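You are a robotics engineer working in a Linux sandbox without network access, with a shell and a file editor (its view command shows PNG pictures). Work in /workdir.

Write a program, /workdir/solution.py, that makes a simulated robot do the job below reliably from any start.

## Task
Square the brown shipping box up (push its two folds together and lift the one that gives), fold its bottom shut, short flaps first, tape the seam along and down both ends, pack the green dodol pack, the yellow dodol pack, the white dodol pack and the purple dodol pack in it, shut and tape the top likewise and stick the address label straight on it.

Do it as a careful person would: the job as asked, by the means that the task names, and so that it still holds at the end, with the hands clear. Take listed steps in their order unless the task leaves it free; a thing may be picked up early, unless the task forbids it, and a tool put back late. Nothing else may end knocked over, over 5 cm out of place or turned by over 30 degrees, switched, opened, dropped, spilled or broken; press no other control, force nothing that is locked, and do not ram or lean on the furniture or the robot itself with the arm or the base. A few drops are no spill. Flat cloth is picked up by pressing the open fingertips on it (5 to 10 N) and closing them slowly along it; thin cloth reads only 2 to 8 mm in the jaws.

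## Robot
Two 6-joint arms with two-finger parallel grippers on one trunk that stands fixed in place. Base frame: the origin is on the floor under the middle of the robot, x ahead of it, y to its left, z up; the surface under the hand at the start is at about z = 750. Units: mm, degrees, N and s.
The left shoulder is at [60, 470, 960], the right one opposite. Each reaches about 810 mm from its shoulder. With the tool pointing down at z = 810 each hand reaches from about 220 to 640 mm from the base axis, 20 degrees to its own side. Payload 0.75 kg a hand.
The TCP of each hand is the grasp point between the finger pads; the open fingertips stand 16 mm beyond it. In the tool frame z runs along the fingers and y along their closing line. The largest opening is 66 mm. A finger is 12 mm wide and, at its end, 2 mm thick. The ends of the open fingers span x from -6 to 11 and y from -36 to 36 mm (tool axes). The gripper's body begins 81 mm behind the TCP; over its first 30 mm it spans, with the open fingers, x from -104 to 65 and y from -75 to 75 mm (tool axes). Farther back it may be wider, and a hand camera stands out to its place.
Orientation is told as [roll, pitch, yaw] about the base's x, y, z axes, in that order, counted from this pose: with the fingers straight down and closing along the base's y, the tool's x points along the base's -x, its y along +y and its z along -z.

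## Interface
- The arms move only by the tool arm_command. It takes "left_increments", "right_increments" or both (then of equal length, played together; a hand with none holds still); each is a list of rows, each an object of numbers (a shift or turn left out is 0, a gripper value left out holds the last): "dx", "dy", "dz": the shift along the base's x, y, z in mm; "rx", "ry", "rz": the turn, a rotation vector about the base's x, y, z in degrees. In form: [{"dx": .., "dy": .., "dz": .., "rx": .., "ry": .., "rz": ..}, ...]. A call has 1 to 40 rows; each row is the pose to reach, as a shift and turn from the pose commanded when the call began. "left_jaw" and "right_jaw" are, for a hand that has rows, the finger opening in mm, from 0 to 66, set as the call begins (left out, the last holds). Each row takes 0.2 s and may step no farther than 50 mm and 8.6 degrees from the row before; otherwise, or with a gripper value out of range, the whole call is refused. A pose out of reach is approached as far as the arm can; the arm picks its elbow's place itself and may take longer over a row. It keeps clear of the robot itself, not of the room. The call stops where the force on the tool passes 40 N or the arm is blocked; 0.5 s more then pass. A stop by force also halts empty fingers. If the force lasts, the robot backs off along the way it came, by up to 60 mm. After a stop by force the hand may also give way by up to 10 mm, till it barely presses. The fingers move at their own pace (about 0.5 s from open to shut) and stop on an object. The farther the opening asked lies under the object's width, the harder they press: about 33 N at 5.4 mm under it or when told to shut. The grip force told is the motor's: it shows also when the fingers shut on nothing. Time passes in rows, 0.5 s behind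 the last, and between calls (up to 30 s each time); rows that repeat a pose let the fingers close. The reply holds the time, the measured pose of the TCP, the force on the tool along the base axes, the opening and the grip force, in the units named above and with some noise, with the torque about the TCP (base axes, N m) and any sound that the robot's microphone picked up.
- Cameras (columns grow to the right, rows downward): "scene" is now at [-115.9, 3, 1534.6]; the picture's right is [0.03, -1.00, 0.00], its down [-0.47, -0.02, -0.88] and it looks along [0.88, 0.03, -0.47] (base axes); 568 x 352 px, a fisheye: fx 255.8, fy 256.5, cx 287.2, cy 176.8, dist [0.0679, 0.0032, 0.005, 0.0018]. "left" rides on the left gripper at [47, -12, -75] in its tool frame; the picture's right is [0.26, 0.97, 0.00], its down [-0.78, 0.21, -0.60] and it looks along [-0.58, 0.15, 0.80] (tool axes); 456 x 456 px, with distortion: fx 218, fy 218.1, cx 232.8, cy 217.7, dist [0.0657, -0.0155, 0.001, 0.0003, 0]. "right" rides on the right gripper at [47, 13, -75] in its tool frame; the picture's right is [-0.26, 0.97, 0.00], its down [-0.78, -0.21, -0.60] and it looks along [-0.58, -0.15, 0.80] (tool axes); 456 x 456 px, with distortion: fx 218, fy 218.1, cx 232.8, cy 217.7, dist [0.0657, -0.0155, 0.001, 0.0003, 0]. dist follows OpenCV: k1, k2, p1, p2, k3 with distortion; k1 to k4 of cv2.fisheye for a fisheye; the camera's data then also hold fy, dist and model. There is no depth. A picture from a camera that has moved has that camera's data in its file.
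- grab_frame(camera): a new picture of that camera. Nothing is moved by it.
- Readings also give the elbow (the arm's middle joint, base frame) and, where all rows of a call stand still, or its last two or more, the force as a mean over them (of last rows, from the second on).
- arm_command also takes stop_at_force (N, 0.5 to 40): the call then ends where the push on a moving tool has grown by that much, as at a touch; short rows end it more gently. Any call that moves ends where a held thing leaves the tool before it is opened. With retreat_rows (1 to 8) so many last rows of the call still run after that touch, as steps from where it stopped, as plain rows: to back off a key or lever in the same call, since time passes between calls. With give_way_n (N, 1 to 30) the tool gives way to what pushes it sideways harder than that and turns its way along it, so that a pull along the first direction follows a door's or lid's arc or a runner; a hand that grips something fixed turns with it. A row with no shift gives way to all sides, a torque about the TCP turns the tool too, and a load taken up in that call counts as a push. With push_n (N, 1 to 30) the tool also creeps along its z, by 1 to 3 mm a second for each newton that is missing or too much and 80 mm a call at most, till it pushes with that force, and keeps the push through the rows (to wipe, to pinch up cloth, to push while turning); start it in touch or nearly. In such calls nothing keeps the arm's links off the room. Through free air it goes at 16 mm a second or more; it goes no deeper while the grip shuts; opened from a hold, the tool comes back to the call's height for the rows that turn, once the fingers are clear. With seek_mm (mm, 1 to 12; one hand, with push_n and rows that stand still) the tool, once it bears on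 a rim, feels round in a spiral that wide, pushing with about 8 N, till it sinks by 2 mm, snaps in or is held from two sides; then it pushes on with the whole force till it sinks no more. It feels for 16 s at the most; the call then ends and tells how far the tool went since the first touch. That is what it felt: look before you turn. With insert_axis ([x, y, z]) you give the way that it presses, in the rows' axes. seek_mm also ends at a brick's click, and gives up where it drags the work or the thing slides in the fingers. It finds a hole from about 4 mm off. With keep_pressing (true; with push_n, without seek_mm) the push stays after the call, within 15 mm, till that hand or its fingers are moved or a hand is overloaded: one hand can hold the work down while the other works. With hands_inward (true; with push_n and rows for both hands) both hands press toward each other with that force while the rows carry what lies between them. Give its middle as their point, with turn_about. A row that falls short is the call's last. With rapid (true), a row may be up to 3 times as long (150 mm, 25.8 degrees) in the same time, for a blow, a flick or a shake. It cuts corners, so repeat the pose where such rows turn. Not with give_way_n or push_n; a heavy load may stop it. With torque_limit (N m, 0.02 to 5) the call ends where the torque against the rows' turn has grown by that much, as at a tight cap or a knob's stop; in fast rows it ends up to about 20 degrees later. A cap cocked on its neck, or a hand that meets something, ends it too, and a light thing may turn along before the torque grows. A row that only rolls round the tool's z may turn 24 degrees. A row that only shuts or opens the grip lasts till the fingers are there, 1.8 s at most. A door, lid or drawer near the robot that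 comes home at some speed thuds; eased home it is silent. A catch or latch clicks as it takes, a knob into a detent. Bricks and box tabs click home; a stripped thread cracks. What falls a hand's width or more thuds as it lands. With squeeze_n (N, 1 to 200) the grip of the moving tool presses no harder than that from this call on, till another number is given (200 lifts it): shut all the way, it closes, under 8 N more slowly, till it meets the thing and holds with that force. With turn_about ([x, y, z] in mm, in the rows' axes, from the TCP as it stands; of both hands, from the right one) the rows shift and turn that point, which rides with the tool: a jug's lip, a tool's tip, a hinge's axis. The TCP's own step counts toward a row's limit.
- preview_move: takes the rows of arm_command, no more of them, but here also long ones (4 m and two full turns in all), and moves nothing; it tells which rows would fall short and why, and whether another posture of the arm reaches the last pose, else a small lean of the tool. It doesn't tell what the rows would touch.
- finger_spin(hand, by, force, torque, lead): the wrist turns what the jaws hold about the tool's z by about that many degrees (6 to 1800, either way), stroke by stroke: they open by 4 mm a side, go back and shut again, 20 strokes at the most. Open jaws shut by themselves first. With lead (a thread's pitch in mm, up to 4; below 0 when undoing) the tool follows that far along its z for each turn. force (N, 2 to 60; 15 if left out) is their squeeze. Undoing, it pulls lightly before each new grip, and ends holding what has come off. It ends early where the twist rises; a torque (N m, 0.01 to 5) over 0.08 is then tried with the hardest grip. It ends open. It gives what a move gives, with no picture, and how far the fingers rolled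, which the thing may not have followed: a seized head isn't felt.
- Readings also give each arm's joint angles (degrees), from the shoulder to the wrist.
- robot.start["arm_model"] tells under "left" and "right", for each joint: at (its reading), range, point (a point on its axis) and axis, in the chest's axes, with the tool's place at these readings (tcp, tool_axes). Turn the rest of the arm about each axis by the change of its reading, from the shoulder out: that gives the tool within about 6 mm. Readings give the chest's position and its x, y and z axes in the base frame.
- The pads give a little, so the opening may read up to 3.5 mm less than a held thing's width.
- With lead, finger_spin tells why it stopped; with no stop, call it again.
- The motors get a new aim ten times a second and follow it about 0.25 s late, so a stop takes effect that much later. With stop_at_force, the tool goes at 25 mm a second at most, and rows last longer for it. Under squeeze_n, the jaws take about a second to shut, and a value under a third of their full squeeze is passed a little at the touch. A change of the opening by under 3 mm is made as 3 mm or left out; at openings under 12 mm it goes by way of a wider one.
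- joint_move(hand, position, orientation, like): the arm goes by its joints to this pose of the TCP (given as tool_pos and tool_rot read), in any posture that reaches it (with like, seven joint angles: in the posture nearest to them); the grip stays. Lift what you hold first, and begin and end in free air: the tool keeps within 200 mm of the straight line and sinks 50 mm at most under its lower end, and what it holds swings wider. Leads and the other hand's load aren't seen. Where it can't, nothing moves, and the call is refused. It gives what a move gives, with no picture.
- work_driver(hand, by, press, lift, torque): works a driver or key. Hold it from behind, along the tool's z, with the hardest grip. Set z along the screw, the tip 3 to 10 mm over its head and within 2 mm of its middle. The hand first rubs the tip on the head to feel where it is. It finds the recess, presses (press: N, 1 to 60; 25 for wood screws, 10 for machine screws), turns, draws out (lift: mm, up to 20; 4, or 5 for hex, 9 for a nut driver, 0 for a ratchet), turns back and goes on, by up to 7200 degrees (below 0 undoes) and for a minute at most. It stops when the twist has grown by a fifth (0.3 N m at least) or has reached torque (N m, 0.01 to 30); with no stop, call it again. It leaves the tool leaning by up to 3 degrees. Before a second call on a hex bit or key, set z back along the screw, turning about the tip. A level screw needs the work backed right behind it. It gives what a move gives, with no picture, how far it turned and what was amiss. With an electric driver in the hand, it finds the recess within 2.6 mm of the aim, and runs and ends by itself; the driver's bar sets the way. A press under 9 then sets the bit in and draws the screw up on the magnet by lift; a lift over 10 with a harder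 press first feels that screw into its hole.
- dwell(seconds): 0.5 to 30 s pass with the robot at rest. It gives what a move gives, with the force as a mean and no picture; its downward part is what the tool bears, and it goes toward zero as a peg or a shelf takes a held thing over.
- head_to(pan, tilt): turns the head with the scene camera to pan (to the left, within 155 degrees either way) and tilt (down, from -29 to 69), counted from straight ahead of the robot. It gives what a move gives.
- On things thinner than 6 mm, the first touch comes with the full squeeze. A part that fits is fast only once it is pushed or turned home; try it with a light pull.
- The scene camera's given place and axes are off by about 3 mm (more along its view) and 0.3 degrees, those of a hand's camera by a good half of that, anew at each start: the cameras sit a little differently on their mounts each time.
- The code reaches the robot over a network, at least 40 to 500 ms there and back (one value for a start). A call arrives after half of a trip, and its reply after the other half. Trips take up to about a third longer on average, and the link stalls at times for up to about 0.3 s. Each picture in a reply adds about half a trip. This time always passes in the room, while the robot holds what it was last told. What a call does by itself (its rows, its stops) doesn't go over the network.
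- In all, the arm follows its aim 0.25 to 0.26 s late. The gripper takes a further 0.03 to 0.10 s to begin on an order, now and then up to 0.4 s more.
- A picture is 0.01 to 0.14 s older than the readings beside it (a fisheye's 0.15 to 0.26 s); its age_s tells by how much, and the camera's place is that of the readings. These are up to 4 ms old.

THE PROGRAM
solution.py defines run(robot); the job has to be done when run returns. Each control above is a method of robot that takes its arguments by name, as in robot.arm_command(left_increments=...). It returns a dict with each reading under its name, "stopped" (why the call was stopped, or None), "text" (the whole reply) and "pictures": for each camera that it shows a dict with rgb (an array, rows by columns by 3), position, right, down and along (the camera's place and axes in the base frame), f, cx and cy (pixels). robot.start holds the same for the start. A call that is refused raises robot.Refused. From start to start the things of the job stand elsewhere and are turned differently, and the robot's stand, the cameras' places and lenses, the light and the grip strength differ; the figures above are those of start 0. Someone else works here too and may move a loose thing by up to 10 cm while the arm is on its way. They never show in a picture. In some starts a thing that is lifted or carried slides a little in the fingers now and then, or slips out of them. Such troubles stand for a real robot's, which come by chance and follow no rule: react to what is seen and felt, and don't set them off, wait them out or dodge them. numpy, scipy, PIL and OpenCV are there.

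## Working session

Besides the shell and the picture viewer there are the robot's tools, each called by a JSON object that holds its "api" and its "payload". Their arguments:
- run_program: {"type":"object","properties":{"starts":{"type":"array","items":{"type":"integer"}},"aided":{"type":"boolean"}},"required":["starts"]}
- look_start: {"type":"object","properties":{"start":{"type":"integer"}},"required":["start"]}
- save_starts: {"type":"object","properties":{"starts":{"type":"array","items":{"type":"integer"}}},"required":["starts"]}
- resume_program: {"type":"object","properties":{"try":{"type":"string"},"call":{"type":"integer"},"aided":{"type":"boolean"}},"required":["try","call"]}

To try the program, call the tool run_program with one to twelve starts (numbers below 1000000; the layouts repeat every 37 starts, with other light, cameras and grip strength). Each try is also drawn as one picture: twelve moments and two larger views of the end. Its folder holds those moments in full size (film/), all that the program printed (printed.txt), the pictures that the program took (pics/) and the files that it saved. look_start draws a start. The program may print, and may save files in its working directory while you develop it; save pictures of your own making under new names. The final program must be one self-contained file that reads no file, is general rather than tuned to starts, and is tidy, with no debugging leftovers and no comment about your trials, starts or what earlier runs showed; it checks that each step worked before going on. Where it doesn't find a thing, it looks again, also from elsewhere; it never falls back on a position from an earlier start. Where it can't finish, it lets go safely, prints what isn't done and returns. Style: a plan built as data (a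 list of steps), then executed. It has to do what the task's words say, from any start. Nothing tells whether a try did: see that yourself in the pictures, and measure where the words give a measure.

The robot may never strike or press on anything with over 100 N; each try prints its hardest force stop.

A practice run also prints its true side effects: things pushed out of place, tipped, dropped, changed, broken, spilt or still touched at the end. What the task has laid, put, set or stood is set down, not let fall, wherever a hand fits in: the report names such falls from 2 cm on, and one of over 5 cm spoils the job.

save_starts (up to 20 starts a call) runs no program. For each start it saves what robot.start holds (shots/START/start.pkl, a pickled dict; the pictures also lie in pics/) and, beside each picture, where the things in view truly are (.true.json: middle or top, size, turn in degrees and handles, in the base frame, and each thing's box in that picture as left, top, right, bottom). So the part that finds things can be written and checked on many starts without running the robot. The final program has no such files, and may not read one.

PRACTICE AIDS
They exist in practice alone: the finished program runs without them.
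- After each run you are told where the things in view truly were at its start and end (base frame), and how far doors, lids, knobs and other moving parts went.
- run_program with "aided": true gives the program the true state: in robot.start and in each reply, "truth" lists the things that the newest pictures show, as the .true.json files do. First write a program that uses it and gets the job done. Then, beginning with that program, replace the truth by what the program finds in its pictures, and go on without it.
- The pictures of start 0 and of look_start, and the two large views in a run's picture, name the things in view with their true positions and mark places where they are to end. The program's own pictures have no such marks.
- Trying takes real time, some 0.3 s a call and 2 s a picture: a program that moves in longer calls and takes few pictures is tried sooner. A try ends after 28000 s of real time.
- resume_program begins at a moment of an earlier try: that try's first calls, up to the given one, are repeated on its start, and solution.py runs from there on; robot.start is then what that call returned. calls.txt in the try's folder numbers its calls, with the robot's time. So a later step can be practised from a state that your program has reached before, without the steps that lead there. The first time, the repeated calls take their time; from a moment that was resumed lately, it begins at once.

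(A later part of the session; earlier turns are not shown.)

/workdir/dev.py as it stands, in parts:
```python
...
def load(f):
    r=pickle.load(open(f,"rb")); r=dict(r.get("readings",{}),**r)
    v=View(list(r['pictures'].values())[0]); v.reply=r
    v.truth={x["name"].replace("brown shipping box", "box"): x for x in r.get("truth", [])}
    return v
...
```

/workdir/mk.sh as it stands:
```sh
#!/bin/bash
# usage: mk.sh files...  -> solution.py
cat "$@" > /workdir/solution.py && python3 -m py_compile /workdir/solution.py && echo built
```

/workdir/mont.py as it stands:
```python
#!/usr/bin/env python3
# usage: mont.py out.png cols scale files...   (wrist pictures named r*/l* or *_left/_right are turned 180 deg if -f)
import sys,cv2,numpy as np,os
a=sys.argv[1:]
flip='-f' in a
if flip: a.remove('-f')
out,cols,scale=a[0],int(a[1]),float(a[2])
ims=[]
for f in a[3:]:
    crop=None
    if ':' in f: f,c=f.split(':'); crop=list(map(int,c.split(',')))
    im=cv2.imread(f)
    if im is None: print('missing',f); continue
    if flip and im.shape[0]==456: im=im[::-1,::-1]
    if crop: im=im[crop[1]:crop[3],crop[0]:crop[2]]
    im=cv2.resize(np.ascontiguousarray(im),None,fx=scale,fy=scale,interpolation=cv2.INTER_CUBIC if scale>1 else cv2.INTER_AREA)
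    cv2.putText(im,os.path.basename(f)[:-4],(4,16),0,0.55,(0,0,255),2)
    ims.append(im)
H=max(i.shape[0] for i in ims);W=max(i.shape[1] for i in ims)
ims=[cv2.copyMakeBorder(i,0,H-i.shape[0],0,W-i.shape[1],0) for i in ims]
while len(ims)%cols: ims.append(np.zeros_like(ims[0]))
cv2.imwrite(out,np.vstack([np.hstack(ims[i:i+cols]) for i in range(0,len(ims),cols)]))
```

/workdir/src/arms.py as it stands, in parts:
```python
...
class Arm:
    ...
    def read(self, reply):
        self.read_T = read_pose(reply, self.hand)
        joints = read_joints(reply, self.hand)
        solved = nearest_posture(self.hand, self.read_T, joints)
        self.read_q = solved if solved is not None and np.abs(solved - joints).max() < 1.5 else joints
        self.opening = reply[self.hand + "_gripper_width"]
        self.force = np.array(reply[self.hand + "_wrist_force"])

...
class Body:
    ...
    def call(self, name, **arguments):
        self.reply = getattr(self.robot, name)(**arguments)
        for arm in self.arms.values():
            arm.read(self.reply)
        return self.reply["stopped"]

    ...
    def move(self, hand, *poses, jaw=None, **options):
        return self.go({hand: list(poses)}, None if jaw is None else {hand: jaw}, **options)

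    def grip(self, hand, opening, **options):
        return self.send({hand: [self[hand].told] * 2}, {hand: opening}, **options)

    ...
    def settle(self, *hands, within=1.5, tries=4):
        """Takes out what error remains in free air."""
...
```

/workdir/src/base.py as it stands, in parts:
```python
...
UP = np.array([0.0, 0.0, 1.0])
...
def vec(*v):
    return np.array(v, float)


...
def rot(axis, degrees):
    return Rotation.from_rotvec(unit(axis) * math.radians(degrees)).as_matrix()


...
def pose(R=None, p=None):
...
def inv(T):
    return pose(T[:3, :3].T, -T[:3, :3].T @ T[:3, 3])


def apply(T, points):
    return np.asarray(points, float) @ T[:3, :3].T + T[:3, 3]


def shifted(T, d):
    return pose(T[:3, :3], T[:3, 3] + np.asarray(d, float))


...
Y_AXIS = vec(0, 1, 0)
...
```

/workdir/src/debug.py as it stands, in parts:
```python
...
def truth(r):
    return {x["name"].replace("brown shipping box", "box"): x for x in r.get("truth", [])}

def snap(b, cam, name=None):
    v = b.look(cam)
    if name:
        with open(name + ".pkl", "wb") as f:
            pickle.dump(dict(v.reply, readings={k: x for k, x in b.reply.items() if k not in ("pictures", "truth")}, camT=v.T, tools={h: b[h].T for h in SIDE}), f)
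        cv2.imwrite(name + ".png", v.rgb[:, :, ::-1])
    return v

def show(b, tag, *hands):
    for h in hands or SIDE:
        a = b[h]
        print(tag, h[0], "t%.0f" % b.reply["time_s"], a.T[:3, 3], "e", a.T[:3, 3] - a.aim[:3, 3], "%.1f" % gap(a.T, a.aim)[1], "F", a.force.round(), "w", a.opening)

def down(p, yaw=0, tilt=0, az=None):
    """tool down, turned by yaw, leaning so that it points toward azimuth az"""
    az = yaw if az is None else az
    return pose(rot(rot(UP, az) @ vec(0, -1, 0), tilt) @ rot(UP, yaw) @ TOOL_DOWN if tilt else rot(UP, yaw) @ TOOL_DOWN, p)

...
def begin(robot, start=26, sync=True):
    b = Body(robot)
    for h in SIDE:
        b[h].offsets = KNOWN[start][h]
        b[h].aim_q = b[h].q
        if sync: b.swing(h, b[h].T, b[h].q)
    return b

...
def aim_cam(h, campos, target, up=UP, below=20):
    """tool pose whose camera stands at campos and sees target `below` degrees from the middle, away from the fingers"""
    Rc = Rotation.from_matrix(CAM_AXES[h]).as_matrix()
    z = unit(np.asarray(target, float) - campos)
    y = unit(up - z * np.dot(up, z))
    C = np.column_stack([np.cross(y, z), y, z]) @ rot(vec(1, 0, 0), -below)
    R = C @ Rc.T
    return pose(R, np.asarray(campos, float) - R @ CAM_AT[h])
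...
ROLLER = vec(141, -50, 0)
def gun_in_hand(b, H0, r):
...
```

View /workdir/v/a.png

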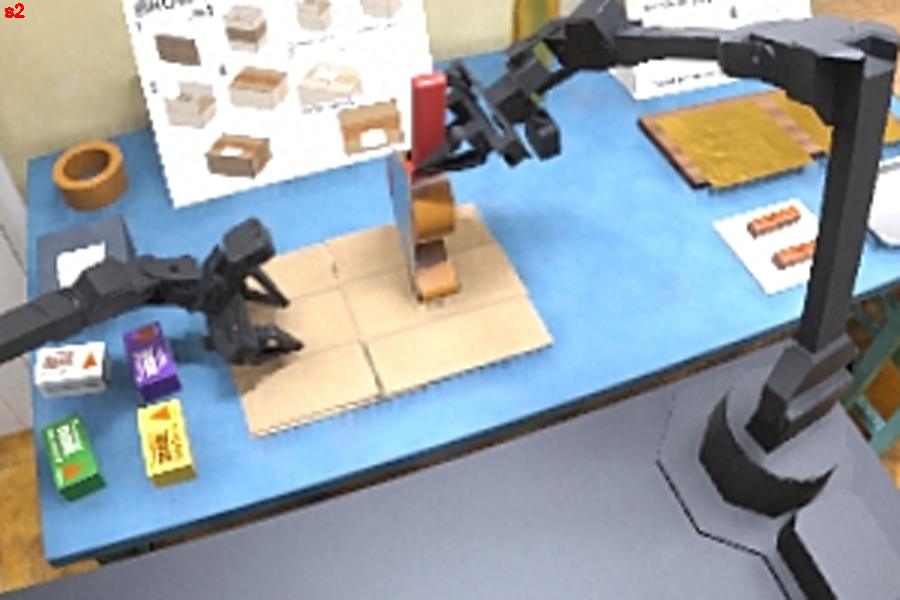

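```bash
cd /workdir && ls runs/00[4-9]*/ v | head -150; cat runs/010_start26/calls.txt | head -50
```

```text
runs/004_start3/:
calls.txt
film
film.png
l0.pkl
l0.png
l1.pkl
l1.png
l2.pkl
l2.png
l3.pkl
l3.png
l4.pkl
l4.png
l5.pkl
l5.png
pics
printed.txt
r0.pkl
r0.png
r1.pkl
r1.png
r2.pkl
r2.png
r3.pkl
r3.png
r4.pkl
r4.png
r5.pkl
r5.png
r6.pkl
r6.png
s0.pkl
s0.png
solution.py

runs/005_start3/:
b0.pkl
b0.png
b1.pkl
b1.png
b2.pkl
b2.png
b3.pkl
b3.png
b4.pkl
b4.png
calls.txt
film
film.png
pics
printed.txt
r0.pkl
r0.png
r1.pkl
r1.png
r2.pkl
r2.png
r3.pkl
r3.png
r4.pkl
r4.png
r5.pkl
r5.png
r6.pkl
r6.png
r7.pkl
r7.png
r8.pkl
r8.png
r9.pkl
r9.png
solution.py

runs/006_start26/:
calls.txt
film
film.png
pics
printed.txt
s0.pkl
s0.png
solution.py

runs/007_start26/:
cal.pkl
calls.txt
data.pkl
film
film.png
g0.pkl
g0.png
g1.pkl
g1.png
g2.pkl
g2.png
g3.pkl
g3.png
g4.pkl
g4.png
g5.pkl
g5.png
l00.pkl
l00.png
l01.pkl
l01.png
l02.pkl
l02.png
l03.pkl
l03.png
l04.pkl
l04.png
l05.pkl
l05.png
l06.pkl
l06.png
l07.pkl
l07.png
l08.pkl
l08.png
l09.pkl
l09.png
l10.pkl
l10.png
l11.pkl
l11.png
l12.pkl
l12.png
l13.pkl
l13.png
l14.pkl
l14.png
l15.pkl
l15.png
l16.pkl
l16.png
l17.pkl
l17.png
l18.pkl
l18.png
l19.pkl
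l19.png
l20.pkl
l20.png
l21.pkl
l21.png
l22.pkl
l22.png
l23.pkl
l23.png
1 0.9 s joint_move
2 2.1 s joint_move
3 3.8 s head_to
4 7.4 s arm_command
5 9.5 s arm_command
6 10.7 s arm_command
7 11.7 s arm_command
8 12.8 s arm_command
9 13.8 s arm_command
10 15.3 s arm_command
11 17.4 s arm_command
12 17.8 s grab_frame
13 24.6 s arm_command
14 25.7 s arm_command
15 26.8 s arm_command
16 27.9 s arm_command
17 28.9 s arm_command
18 29.2 s grab_frame
19 34.0 s arm_command
20 36.1 s arm_command
21 36.4 s grab_frame
22 38.5 s arm_command
23 38.9 s grab_frame
24 41.7 s arm_command
25 42.1 s grab_frame
26 44.9 s arm_command
27 45.2 s grab_frame
28 45.8 s grab_frame
29 48.5 s arm_command
30 48.8 s grab_frame
31 51.3 s arm_command
32 51.7 s grab_frame
33 55.7 s arm_command
34 56.1 s grab_frame
35 59.4 s arm_command
36 59.7 s grab_frame
```

```bash
cd /workdir && python3 mont.py v/a.png 3 1 -f runs/007_start26/g[0-5].png && python3 mont.py v/b.png 4 0.9 -f runs/010_start26/l0[0-7].png
```

```text
(no output)
```

View /workdir/v/a.png

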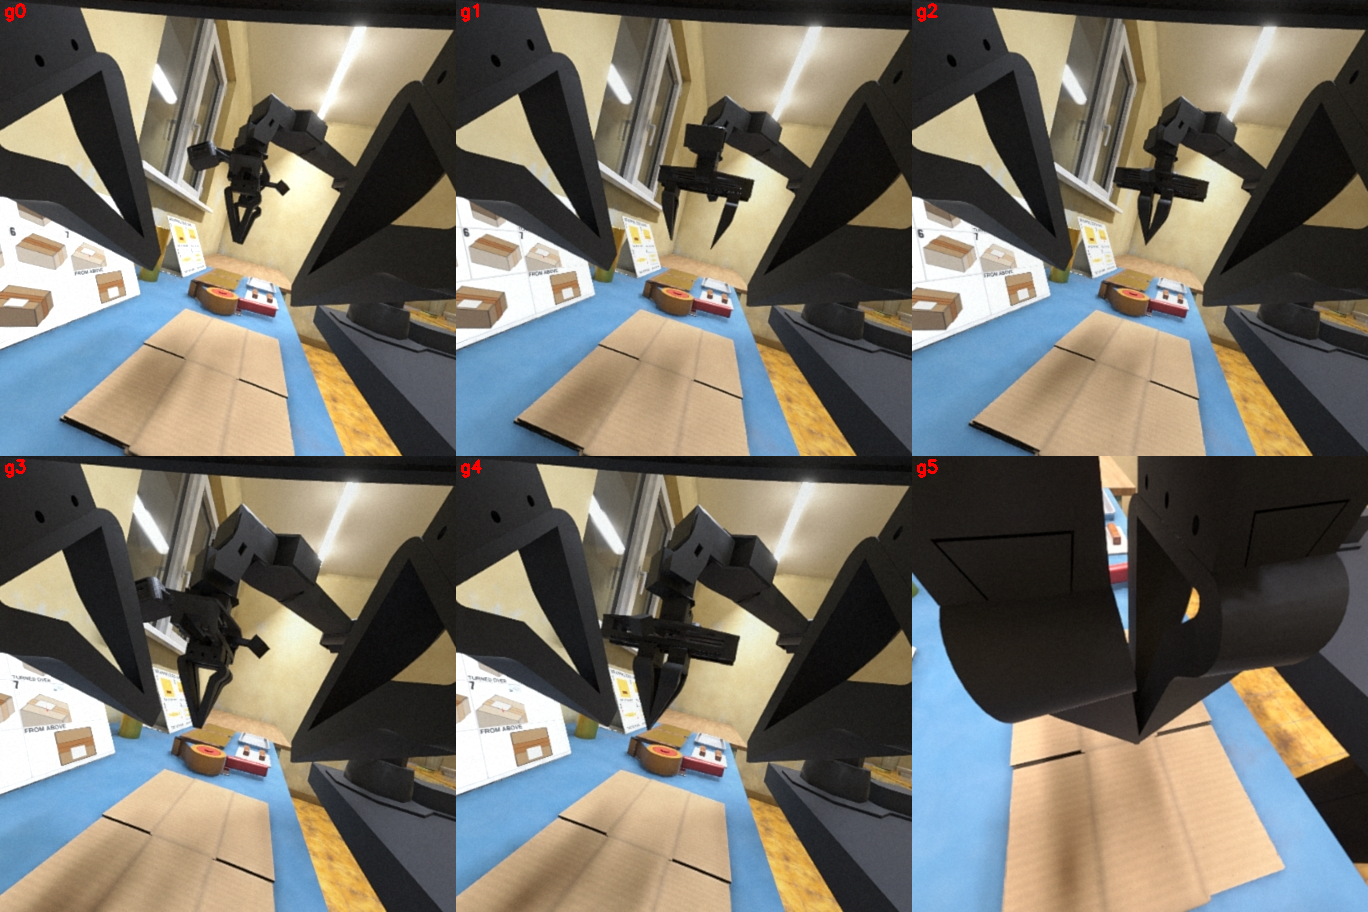

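View /workdir/v/b.png

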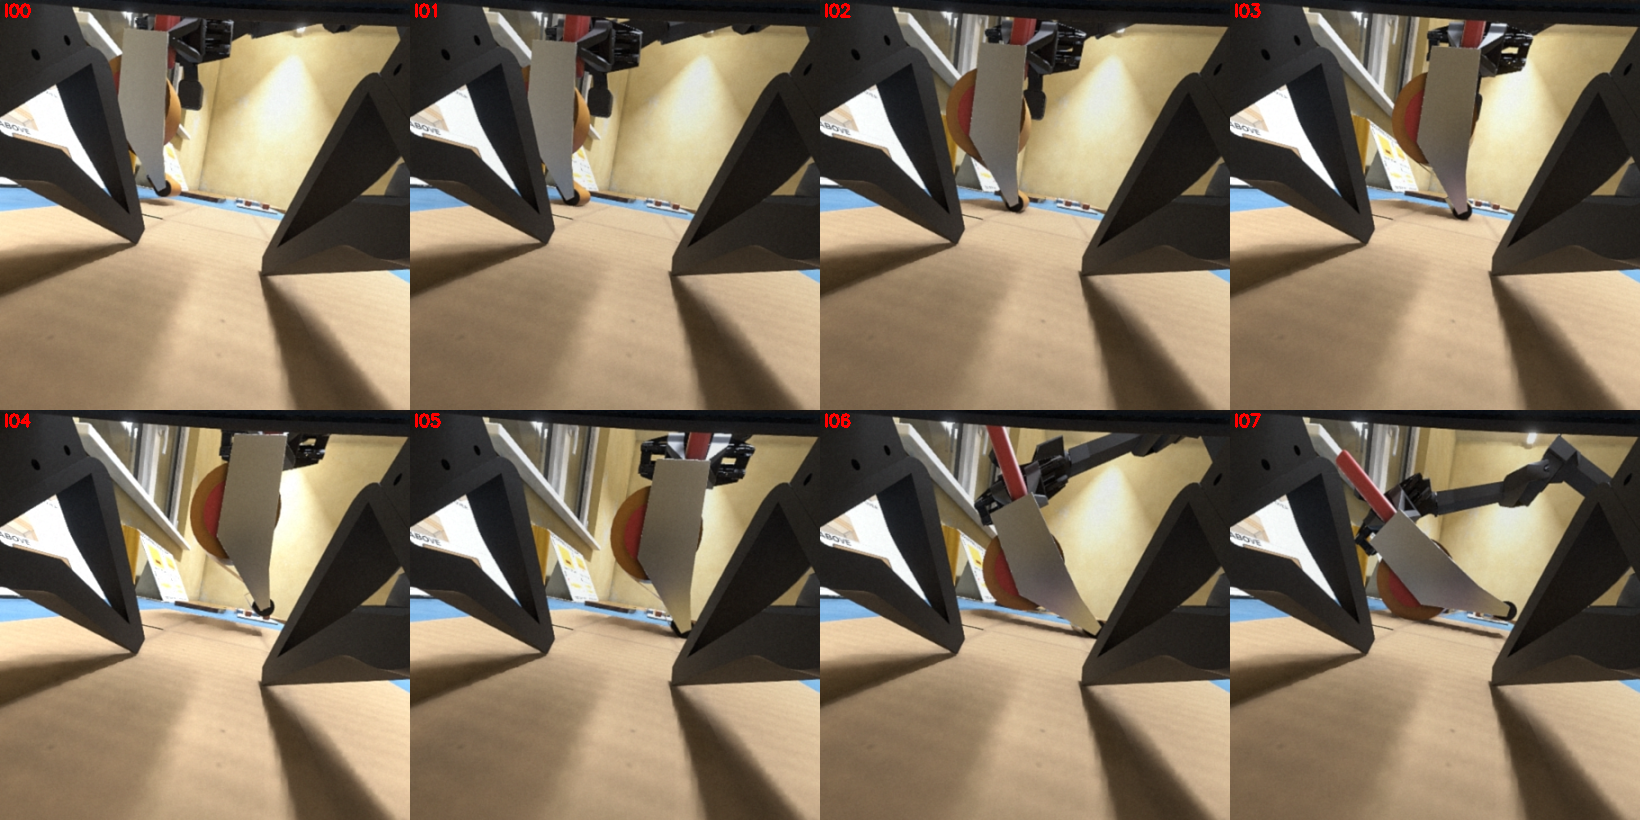

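```bash
cd /workdir && python3 mont.py v/a.png 4 1 -f runs/005_start3/r[0-7].png; python3 -c "
import json,glob
t=json.load(open(glob.glob('shots/26/pics/*scene.true.json')[0]))
for x in (t if isinstance(t,list) else t['things']): print(x)
" | cut -c1-400
```

```text
{'name': 'brown shipping box', 'centre': [440.0, -97.0, 752.0], 'size': [220.0, 96.0, 4.0], 'yaw': -90.0, 'tilt': 0, 'foot_top_z': [750.0, 753.0]}
{'name': 'green dodol pack', 'centre': [346.0, 207.0, 768.0], 'size': [85.0, 48.0, 36.0], 'yaw': -170.0, 'tilt': 0, 'foot_top_z': [750.0, 786.0], 'box': [223, 277, 241, 306]}
{'name': 'brown shipping box inside', 'top': [398.0, -97.0, 833.0], 'size': [208.0, 148.0], 'yaw': -90.0}
{'name': 'yellow dodol pack', 'centre': [330.0, 98.0, 768.0], 'size': [85.0, 48.0, 36.0], 'yaw': 0.0, 'tilt': 0, 'foot_top_z': [750.0, 786.0], 'box': [253, 283, 272, 311]}
{'name': 'white dodol pack', 'centre': [467.0, 196.0, 768.0], 'size': [85.0, 48.0, 36.0], 'yaw': -100.0, 'tilt': 0, 'foot_top_z': [750.0, 786.0], 'box': [227, 253, 254, 274]}
{'name': 'purple dodol pack', 'centre': [448.0, 98.0, 768.0], 'size': [85.0, 48.0, 36.0], 'yaw': 6.0, 'tilt': 0, 'foot_top_z': [750.0, 786.0], 'box': [259, 256, 273, 282]}
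{'name': 'address label', 'centre': [563.0, 158.0, 825.0], 'size': [60.0, 90.0, 0.0], 'yaw': -90.0, 'tilt': 0, 'foot_top_z': [824.0, 826.0], 'box': [242, 227, 261, 244]}
{'name': 'brown shipping box left bottom flap', 'centre': [355.0, -67.0, 758.0], 'handles': [[323.0, -93.0, 759.0]], 'moves': 'turns', 'axis': [0.0, -1.0, 0.03], 'pivot': [396.0, -67.0, 758.0], 'now': 0.0, 'shut_open': [90.0, 0.0], 'box': [289, 283, 337, 304]}
{'name': 'brown shipping box front bottom flap', 'centre': [351.0, -97.0, 752.0], 'handles': [[319.0, -62.0, 752.0]], 'moves': 'turns', 'axis': [0.0, 1.0, 0.0], 'pivot': [392.0, -97.0, 752.0], 'now': 0.0, 'shut_open': [90.0, 0.0], 'box': [289, 284, 355, 307]}
{'name': 'brown shipping box left wall', 'centre': [440.0, -67.0, 758.0], 'moves': 'turns', 'axis': [-1.0, 0.0, 0.0], 'pivot': [440.0, -147.0, 759.0], 'now': 2.0, 'shut_open': [90.0, 0.0], 'box': [288, 263, 336, 284]}
{'name': 'brown shipping box back bottom flap', 'centre': [351.0, -257.0, 761.0], 'handles': [[319.0, -293.0, 761.0]], 'moves': 'turns', 'axis': [0.0, -1.0, 0.0], 'pivot': [392.0, -257.0, 761.0], 'now': 0.0, 'shut_open': [90.0, 0.0], 'box': [335, 279, 401, 306]}
{'name': 'brown shipping box back wall', 'centre': [440.0, -257.0, 761.0], 'moves': 'turns', 'axis': [-1.0, 0.0, 0.0], 'pivot': [440.0, -367.0, 759.0], 'now': 178.0, 'shut_open': [90.0, 0.0], 'box': [332, 258, 396, 285]}
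{'name': 'brown shipping box left top flap', 'centre': [525.0, -67.0, 758.0], 'handles': [[557.0, -67.0, 758.0]], 'moves': 'turns', 'axis': [0.0, 1.0, -0.03], 'pivot': [484.0, -67.0, 758.0], 'now': 0.0, 'shut_open': [90.0, 0.0], 'box': [291, 247, 332, 263]}
{'name': 'brown shipping box front top flap', 'centre': [529.0, -97.0, 752.0], 'handles': [[561.0, -97.0, 752.0]], 'moves': 'turns', 'axis': [0.0, -1.0, 0.0], 'pivot': [488.0, -97.0, 752.0], 'now': 0.0, 'shut_open': [90.0, 0.0]}
{'name': 'brown shipping box back top flap', 'centre': [529.0, -257.0, 761.0], 'handles': [[561.0, -257.0, 761.0]], 'moves': 'turns', 'axis': [0.0, 1.0, 0.0], 'pivot': [488.0, -257.0, 761.0], 'now': 0.0, 'shut_open': [90.0, 0.0], 'box': [331, 244, 388, 264]}
{'name': 'label feeder', 'centre': [601.0, 158.0, 787.0], 'size': [120.0, 118.0, 75.0], 'yaw': -90.0, 'tilt': 0, 'foot_top_z': [750.0, 825.0], 'box': [238, 218, 271, 250]}
```

View /workdir/v/a.png

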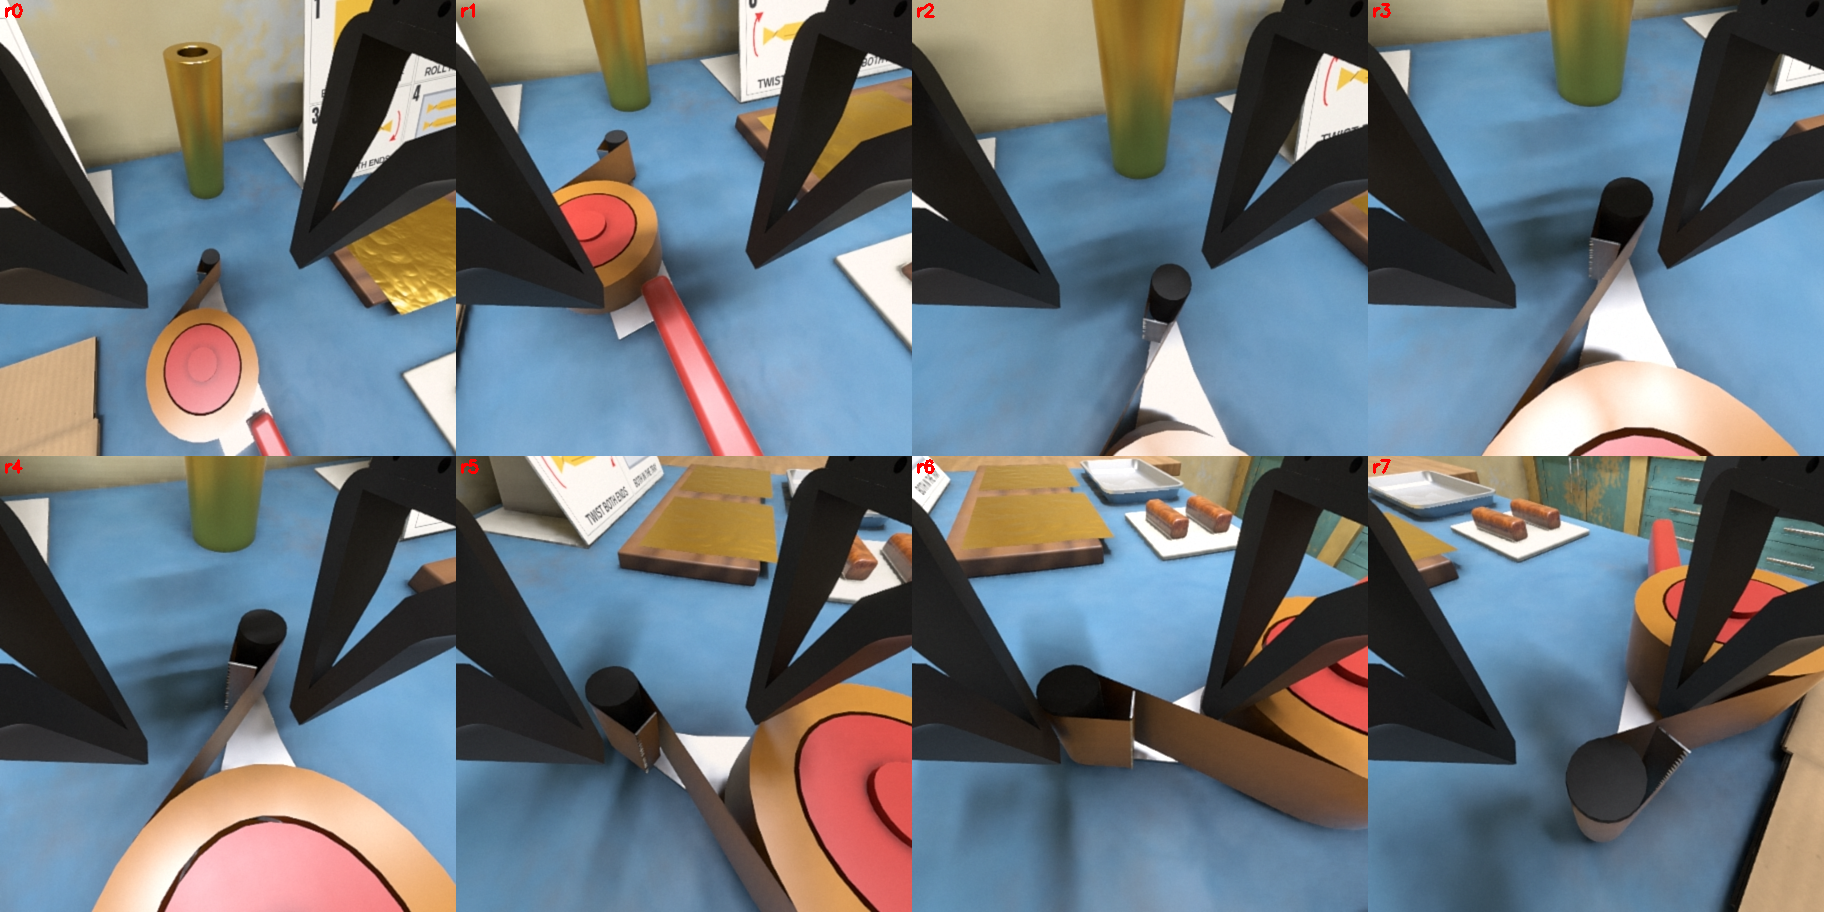

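```bash
cd /workdir && cat > exp/e7.py <<'EOF'

def run(robot):
    b = begin(robot)
    b.call("head_to", pan=-20, tilt=50)
    G = pose(rot(UP, 10), (459, -498, 779))
    grasp = G @ down((-44, -18, -4), 0, 30)
    b.move("right", shifted(grasp, (0, 0, 80)), jaw=50); b.move("right", grasp, step=15); b.settle("right"); show(b, "g", "right")
    b.grip("right", 0)
    b["right"].load = (0.4, vec(-60, 0, 30))
    H = inv(grasp) @ G
    b.move("right", shifted(grasp, (0, 0, 60)), step=10)
    H = gun_in_hand(b, H, snap(b, "scene", "s0").reply)
    def at(p, tilt=0):
        R = rot(Y_AXIS, -tilt) @ np.column_stack([(0, 0, -1), (1, 0, 0), (0, -1, 0)])
        return pose(R, vec(*p) - R @ ROLLER) @ inv(H)
    y = -260
    b.move("right", shifted(grasp, (0, 0, 200)), at((530, y, 820)), turn=5); b.settle("right")
    r = snap(b, "scene", "s1").reply
    names = set(truth(r))
    H = gun_in_hand(b, H, r)
    hold = down((440, -70, 772), -90, 45)
    b.move("left", shifted(hold, (0, 0, 100)), shifted(hold, (0, 0, -8))); show(b, "hold", "left")
    k = [0]
    def step(tag, *poses, pic=False, **kw):
        b.move("right", *poses, step=8, turn=3, hold=3, **kw)
        Gt = b["right"].T @ H
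        print(tag, "roller", apply(Gt, ROLLER), "F", b["right"].force, "w", b["right"].opening, [l for l in b.reply["text"].split("\n") if "sound" in l or "hear" in l])
        if pic:
            v = snap(b, "scene", "t%02d" % k[0]); snap(b, "left", "l%02d" % k[0]); k[0] += 1
            t = truth(v.reply)
            print("   ", [x for n, x in t.items() if n not in names], t.get("box back wall", {}).get("centre"))
            if "red tape gun" in t: gun_in_hand(b, H, v.reply)
    for tilt, z in ((0, 758), (-22, 760), (30, 760)):
        step("above", at((520, y, 795), tilt))
        step("touch", at((520, y, z), tilt))
        b.call("dwell", seconds=1.5)
        step("roll", at((440, y, z), tilt), pic=True)
        step("lift", at((420, y, 800), tilt), pic=True)
    print(b.reply["text"])
EOF
./mk.sh src/base.py src/cam.py src/arms.py src/debug.py exp/e7.py
```

```text
built
```

{"api": "run_program", "payload": {"starts": [26], "aided": true}}

```text
start 26: the program crashed; ended at 48 s after 26 calls; force stops 0; side effects: order left is still touched; order gun is still touched; picture: runs/011_start26/film.png
truly, at the start (base frame, mm): brown shipping box middle [440.0, -97.0, 752.0], turned -90.0 degrees; green dodol pack middle [346.0, 207.0, 768.0], turned -170.0 degrees; brown shipping box inside top [398.0, -97.0, 833.0], turned -90.0 degrees; yellow dodol pack middle [330.0, 98.0, 768.0], turned 0.0 degrees; white dodol pack middle [467.0, 196.0, 768.0], turned -100.0 degrees; purple dodol pack middle [448.0, 98.0, 768.0], turned 6.0 degrees; address label middle [563.0, 158.0, 825.0], turned -90.0 degrees; brown shipping box left bottom flap middle [355.0, -67.0, 758.0], turned to 0.0 degrees (shut 90.0, open 0.0); brown shipping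 box front bottom flap middle [351.0, -97.0, 752.0], turned to 0.0 degrees (shut 90.0, open 0.0); brown shipping box left wall middle [440.0, -67.0, 758.0], turned to 2.0 degrees (shut 90.0, open 0.0); brown shipping box back bottom flap middle [351.0, -257.0, 761.0], turned to 0.0 degrees (shut 90.0, open 0.0); brown shipping box back wall middle [440.0, -257.0, 761.0], turned to 178.0 degrees (shut 90.0, open 0.0); brown shipping box left top flap middle [525.0, -67.0, 758.0], turned to 0.0 degrees (shut 90.0, open 0.0); brown shipping box front top flap middle [529.0, -97.0, 752.0], turned to 0.0 degrees (shut 90.0, open 0.0); brown shipping box back top flap middle [529.0, -257.0, 761.0], turned to 0.0 degrees (shut 90.0, open 0.0); label feeder middle [601.0, 158.0, 787.0], turned -90.0 degrees
truly, at the end (base frame, mm): green dodol pack middle [346.0, 207.0, 768.0], turned -170.0 degrees; brown shipping box inside top [403.0, -104.0, 833.0], turned -90.0 degrees; yellow dodol pack middle [330.0, 98.0, 768.0], turned 0.0 degrees; white dodol pack middle [467.0, 196.0, 768.0], turned -100.0 degrees; purple dodol pack middle [448.0, 98.0, 768.0], turned 6.0 degrees; address label middle [563.0, 158.0, 825.0], turned -90.0 degrees; brown shipping box left wall middle [446.0, -74.0, 758.0], turned to 2.0 degrees (shut 90.0, open 0.0); red tape gun middle [468.0, -262.0, 942.0], turned -102.0 degrees; brown shipping box left top flap middle [531.0, -74.0, 758.0], turned to 0.0 degrees (shut 90.0, open 0.0); brown shipping box left bottom flap middle [361.0, -74.0, 758.0], turned to 0.0 degrees (shut 90.0, open 0.0); brown shipping box front top flap middle [534.0, -105.0, 752.0], turned to 0.0 degrees (shut 90.0, open 0.0); brown shipping box front bottom flap middle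 [357.0, -104.0, 752.0], turned to 0.0 degrees (shut 90.0, open 0.0); brown shipping box back wall middle [445.0, -264.0, 761.0], turned to 178.0 degrees (shut 90.0, open 0.0); brown shipping box back top flap middle [534.0, -264.0, 761.0], turned to 0.5 degrees (shut 90.0, open 0.0); brown shipping box back bottom flap middle [356.0, -264.0, 761.0], turned to 0.0 degrees (shut 90.0, open 0.0); label feeder middle [601.0, 158.0, 787.0], turned -90.0 degrees
truly, parts that move: brown shipping box left bottom flap turns from 90 (shut) to 0 (open) degrees: 0 at the start, 0 to 0 on the way, 0 at the end; brown shipping box front bottom flap turns from 90 (shut) to 0 (open) degrees: 0 at the start, 0 to 0 on the way, 0 at the end; brown shipping box left wall turns from 90 (shut) to 0 (open) degrees: 2 at the start, 2 to 2 on the way, 2 at the end; brown shipping box back bottom flap turns from 90 (shut) to 0 (open) degrees: 0 at the start, 0 to 0 on the way, 0 at the end; brown shipping box back wall turns from 90 (shut) to 0 (open) degrees: 178 at the start, 178 to 178 on the way, 178 at the end; brown shipping box left top flap turns from 90 (shut) to 0 (open) degrees: 0 at the start, 0 to 0 on the way, 0 at the end; brown shipping box front top flap turns from 90 (shut) to 0 (open) degrees: 0 at the start, 0 to 0 on the way, 0 at the end; brown shipping box back top flap turns from 90 (shut) to 0 (open) degrees: 0 at the start, 0 to 0.5 on the way, 0.5 at the end
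g r t12 [ 419.5 -523.1  774.3] e [ 0.7  0.2 -0.7] 0.4 F [-1. -2. -3.] w 49.9
in hand [ 6.6 -1.2 -2.3 -0.7  0.3  0.3] 0.4
in hand [-0.4 -3.5  1.7 -0.9 -0.1  0.5] 0.3
hold l t32 [445.4 -73.6 777.6] e [ 5.4 -3.6 13.6] 1.3 F [-8.  8. 10.] w 66.0
above roller [ 520.1 -259.2  794.5] F [18.   1.7 -3.9] w 21.7 []
touch roller [ 524.6 -250.1  774.9] F [ 5.8 -0.9 12.5] w 21.7 []
roll roller [ 448.2 -252.7  774.1] F [12.3  0.8  4.4] w 21.7 []
    [{'name': 'brown shipping box left bottom flap', 'centre': [361.0, -74.0, 758.0], 'handles': [[328.0, -99.0, 759.0]], 'moves': 'turns', 'axis': [0.0, -1.0, 0.04], 'pivot': [401.0, -74.0, 758.0], 'now': 0.0, 'shut_open': [90.0, 0.0]}] [445.0, -264.0, 761.0]
in hand [-2.5  1.4 -0.1 -0.3  0.   0.2] 0.1
lift roller [ 417.7 -259.4  800.1] F [12.5  1.8 -5.9] w 21.7 []
    [{'name': 'brown shipping box left bottom flap', 'centre': [361.0, -74.0, 758.0], 'handles': [[328.0, -99.0, 759.0]], 'moves': 'turns', 'axis': [0.0, -1.0, 0.04], 'pivot': [401.0, -74.0, 758.0], 'now': 0.0, 'shut_open': [90.0, 0.0]}, {'name': 'label feeder', 'centre': [601.0, 158.0, 787.0], 'size': [120.0, 118.0, 75.0], 'yaw': -90.0, 'tilt': 0, 'foot_top_z': [750.0, 825.0]}] [445.0, -264.0, 761.0]
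in hand [-2.4  1.1  0.5 -0.4  0.1  1.1] 0.3
Traceback (most recent call last):
  File "solution.py", line 495, in run
    step("above", at((520, y, 795), tilt))
    ~~~~^^^^^^^^^^^^^^^^^^^^^^^^^^^^^^^^^^
  File "solution.py", line 486, in step
    b.move("right", *poses, step=8, turn=3, hold=3, **kw)
    ~~~~~~^^^^^^^^^^^^^^^^^^^^^^^^^^^^^^^^^^^^^^^^^^^^^^^
  File "solution.py", line 353, in move
    return self.go({hand: list(poses)}, None if jaw is None else {hand: jaw}, **options)
           ~~~~~~~^^^^^^^^^^^^^^^^^^^^^^^^^^^^^^^^^^^^^^^^^^^^^^^^^^^^^^^^^^^^^^^^^^^^^^
  File "solution.py", line 348, in go
    raise Failed(f"the {hand} hand cannot follow a path to {paths[hand][-1][:3, 3].round()}")
<run_path>.Failed: the right hand cannot follow a path to [ 621. -252.  957.]
```

```bash
cd /workdir && R=runs/011_start26; python3 mont.py v/a.png 2 3 $R/t00.png:200,110,420,260 $R/t01.png:200,110,420,260 && python3 mont.py v/b.png 2 3 -f $R/l00.png:130,100,350,300 $R/l01.png:130,100,350,300; python3 -c "
import cv2,numpy as np
a=cv2.imread('v/a.png');b=cv2.imread('v/b.png');cv2.imwrite('v/a.png',np.vstack([a,b]))"
```

```text
(no output)
```

View /workdir/v/a.png

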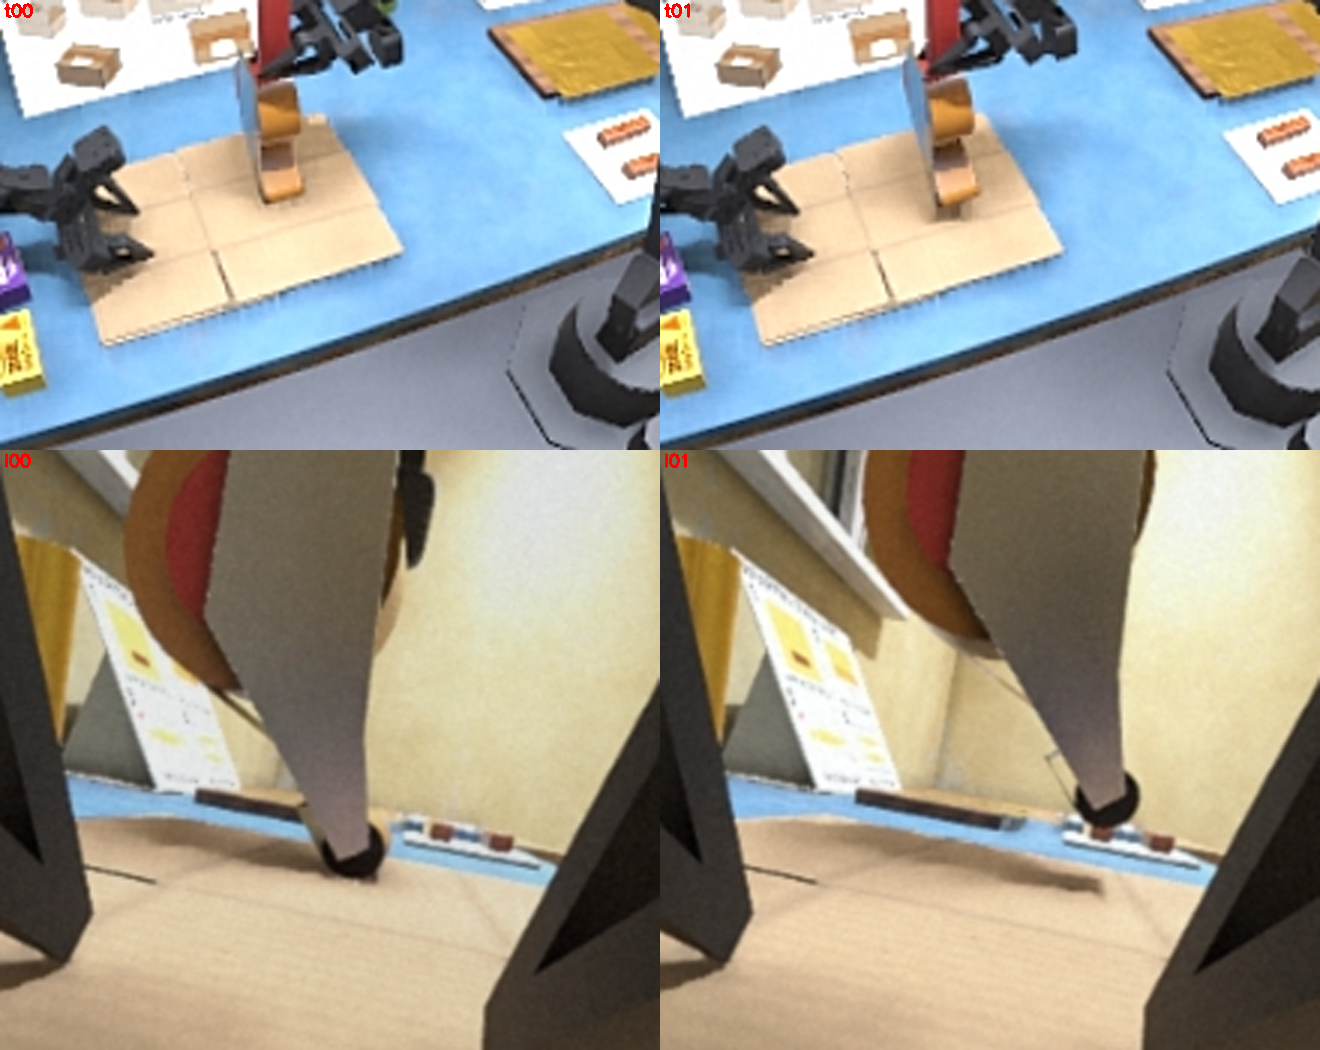

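```bash
cd /workdir && python3 - <<'EOF'
s=open('exp/e7.py').read()
s=s.replace('y = -260','y = -70')
s=s.replace('at((530, y, 820)), turn=5)','at((470, -200, 850)), at((450, y, 830)), turn=5)')
s=s.replace('''    hold = down((440, -70, 772), -90, 45)
    b.move("left", shifted(hold, (0, 0, 100)), shifted(hold, (0, 0, -8))); show(b, "hold", "left")
''','''    b.move("left", aim_cam("left", vec(400, 170, 900), vec(420, -70, 770), below=15))
''')
s=s.replace('''((0, 758), (-22, 760), (30, 760))''','((0, 762), (-25, 762), (30, 762), (60, 762), (80, 762))')
s=s.replace('''        step("above", at((520, y, 795), tilt))
        step("touch", at((520, y, z), tilt))
        b.call("dwell", seconds=1.5)
        step("roll", at((440, y, z), tilt), pic=True)
        step("lift", at((420, y, 800), tilt), pic=True)
''','''        x = 430 if tilt < 40 else 500
        try:
            step("above", at((x, y, 795), tilt))
            step("touch", at((x, y, z), tilt))
            b.call("dwell", seconds=1.5)
            step("roll", at((x - 60, y, z), tilt))
            step("lift", at((x - 70, y, 800), tilt), pic=True)
        except Failed as e: print(e)
''')
s=s.replace('print("   ", [x for n, x in t.items() if n not in names]','print("   ", [n for n, x in t.items() if n not in names]')
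open('exp/e7.py','w').write(s)
EOF
./mk.sh src/base.py src/cam.py src/arms.py src/debug.py exp/e7.py
```

```text
built
```

{"api": "run_program", "payload": {"starts": [26], "aided": true}}

```text
start 26: the program ran to its end; ended at 78 s after 36 calls; force stops 0; side effects: order gun is still touched; picture: runs/012_start26/film.png
truly, at the start (base frame, mm): brown shipping box middle [440.0, -97.0, 752.0], turned -90.0 degrees; green dodol pack middle [346.0, 207.0, 768.0], turned -170.0 degrees; brown shipping box inside top [398.0, -97.0, 833.0], turned -90.0 degrees; yellow dodol pack middle [330.0, 98.0, 768.0], turned 0.0 degrees; white dodol pack middle [467.0, 196.0, 768.0], turned -100.0 degrees; purple dodol pack middle [448.0, 98.0, 768.0], turned 6.0 degrees; address label middle [563.0, 158.0, 825.0], turned -90.0 degrees; brown shipping box left bottom flap middle [355.0, -67.0, 758.0], turned to 0.0 degrees (shut 90.0, open 0.0); brown shipping box front bottom flap middle [351.0, -97.0, 752.0], turned to 0.0 degrees (shut 90.0, open 0.0); brown shipping box left wall middle [440.0, -67.0, 758.0], turned to 2.0 degrees (shut 90.0, open 0.0); brown shipping box back bottom flap middle [351.0, -257.0, 761.0], turned to 0.0 degrees (shut 90.0, open 0.0); brown shipping box back wall middle [440.0, -257.0, 761.0], turned to 178.0 degrees (shut 90.0, open 0.0); brown shipping box left top flap middle [525.0, -67.0, 758.0], turned to 0.0 degrees (shut 90.0, open 0.0); brown shipping box front top flap middle [529.0, -97.0, 752.0], turned to 0.0 degrees (shut 90.0, open 0.0); brown shipping box back top flap middle [529.0, -257.0, 761.0], turned to 0.0 degrees (shut 90.0, open 0.0); label feeder middle [601.0, 158.0, 787.0], turned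 -90.0 degrees
truly, at the end (base frame, mm): brown shipping box middle [440.0, -97.0, 752.0], turned -90.0 degrees; green dodol pack middle [346.0, 207.0, 768.0], turned -170.0 degrees; brown shipping box inside top [398.0, -97.0, 833.0], turned -90.0 degrees; yellow dodol pack middle [330.0, 98.0, 768.0], turned 0.0 degrees; white dodol pack middle [467.0, 196.0, 768.0], turned -100.0 degrees; purple dodol pack middle [448.0, 98.0, 768.0], turned 6.0 degrees; address label middle [563.0, 158.0, 825.0], turned -90.0 degrees; red tape gun middle [330.0, -70.0, 950.0], turned -6.0 degrees; brown shipping box left wall middle [440.0, -67.0, 758.0], turned to 2.0 degrees (shut 90.0, open 0.0); brown shipping box left bottom flap middle [355.0, -67.0, 758.0], turned to 0.4 degrees (shut 90.0, open 0.0); brown shipping box left top flap middle [525.0, -67.0, 758.0], turned to 0.0 degrees (shut 90.0, open 0.0); label feeder middle [601.0, 158.0, 787.0], turned -90.0 degrees; brown shipping box front bottom flap middle [351.0, -97.0, 752.0], turned to 0.0 degrees (shut 90.0, open 0.0); brown shipping box front top flap middle [529.0, -97.0, 752.0], turned to 0.0 degrees (shut 90.0, open 0.0); brown shipping box back bottom flap middle [351.0, -257.0, 761.0], turned to 0.0 degrees (shut 90.0, open 0.0); brown shipping box back wall middle [440.0, -257.0, 761.0], turned to 178.0 degrees (shut 90.0, open 0.0)
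truly, parts that move: brown shipping box left bottom flap turns from 90 (shut) to 0 (open) degrees: 0 at the start, 0 to 0.4 on the way, 0.4 at the end; brown shipping box front bottom flap turns from 90 (shut) to 0 (open) degrees: 0 at the start, 0 to 0 on the way, 0 at the end; brown shipping box left wall turns from 90 (shut) to 0 (open) degrees: 2 at the start, 2 to 2 on the way, 2 at the end; brown shipping box back bottom flap turns from 90 (shut) to 0 (open) degrees: 0 at the start, 0 to 0 on the way, 0 at the end; brown shipping box back wall turns from 90 (shut) to 0 (open) degrees: 178 at the start, 178 to 178 on the way, 178 at the end; brown shipping box left top flap turns from 90 (shut) to 0 (open) degrees: 0 at the start, 0 to 0 on the way, 0 at the end; brown shipping box front top flap turns from 90 (shut) to 0 (open) degrees: 0 at the start, 0 to 0 on the way, 0 at the end; brown shipping box back top flap turns from 90 (shut) to 0 (open) degrees: 0 at the start, 0 to 0 on the way, 0 at the end
g r t14 [ 419.2 -523.3  776.2] e [0.4 0.1 1.2] 0.3 F [ 5. -3. -2.] w 49.9
in hand [ 7.1 -2.2 -2.   1.3  0.1  0. ] 0.2
in hand [-0.1 -2.3  1.8 -0.3  0.1  0.4] 0.1
above roller [425.8 -70.3 792.7] F [15.6  8.8 -5. ] w 21.7 []
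touch roller [426.9 -61.5 772.7] F [2.4 1.3 8.9] w 21.7 []
roll roller [369.5 -64.6 771.9] F [10.7  7.6  0.4] w 21.7 []
lift roller [356.9 -67.6 801.5] F [  0.9  -0.1 -10.2] w 21.7 []
    ['box back bottom flap'] [440.0, -257.0, 761.0]
in hand [-1.3  1.4 -0.7 -1.   0.   0.6] 0.2
above roller [431.4 -70.6 794.5] F [-23.6 -10.8  -5.3] w 21.7 []
touch roller [426.3 -65.3 772.4] F [ 0.3 -0.8  4.9] w 21.7 []
roll roller [366.2 -64.6 769.1] F [16.8  8.1 -3.7] w 22.0 []
lift roller [355.4 -70.4 798.8] F [15.6  8.6 -6.9] w 21.7 []
    [] [440.0, -257.0, 761.0]
in hand [-2.3  0.1 -0.  -0.5  0.1  0.3] 0.6
above roller [425.4 -72.3 789.9] F [ 9.3  9.1 -6. ] w 21.7 []
touch roller [430.5 -63.7 770.7] F [-1.6  1.8  6.2] w 21.7 []
roll roller [372.7 -68.5 769.8] F [ 7.3  7.6 -2.2] w 21.7 []
lift roller [359.4 -68.  799.3] F [ 2.1 -0.5 -8.5] w 21.7 []
    ['box back bottom flap'] [440.0, -257.0, 761.0]
in hand [-3.4  3.2 -1.5 -0.9  0.2 -0.4] 0.2
the right hand cannot follow a path to [352. -64. 917.]
the right hand cannot follow a path to [319. -64. 860.]
time_s: 76.6
left_tool_pos: [407.8, 86.8, 870.0]
left_tool_rot: [13.7, -37.2, -107.1]
left_wrist_force: [-1.2, 0.4, 0.9]
left_mean force: [-0.7, 0.48, 0.82]
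left_torque: [0.01, -0.02, -0.01]
left_gripper_width: 66.0
left_finger_force: 0.1
left_joint angles: [37.4, 25.7, 0.0, 101.1, 52.0, 36.4, -103.7]
left_elbow: [206.1, 358.1, 1205.2]
right_tool_pos: [287.0, -56.3, 977.7]
right_tool_rot: [44.6, 43.0, -53.5]
right_wrist_force: [2.1, -0.5, -8.5]
right_mean force: [1.86, -0.76, -8.8]
right_torque: [0.18, 0.32, 0.15]
right_gripper_width: 21.7
right_finger_force: 32.8
right_joint angles: [55.7, 0.8, 0.0, 125.6, 106.8, 13.7, 27.5]
right_elbow: [96.0, -417.0, 1259.0]
right joints allow a turn about the tool's z of: [150.0, -200.0]
chest position: [0.2, -0.1, 960.1]
chest axes: [[1.0, 0.0, 0.0], [0.0, 1.0, 0.0], [0.0, 0.0, 1.0]]
head pan, tilt: [-20.1, 50.0]
```

```bash
cd /workdir && R=runs/012_start26; python3 mont.py v/a.png 3 1.3 -f $R/l0[0-2].png
```

```text
(no output)
```

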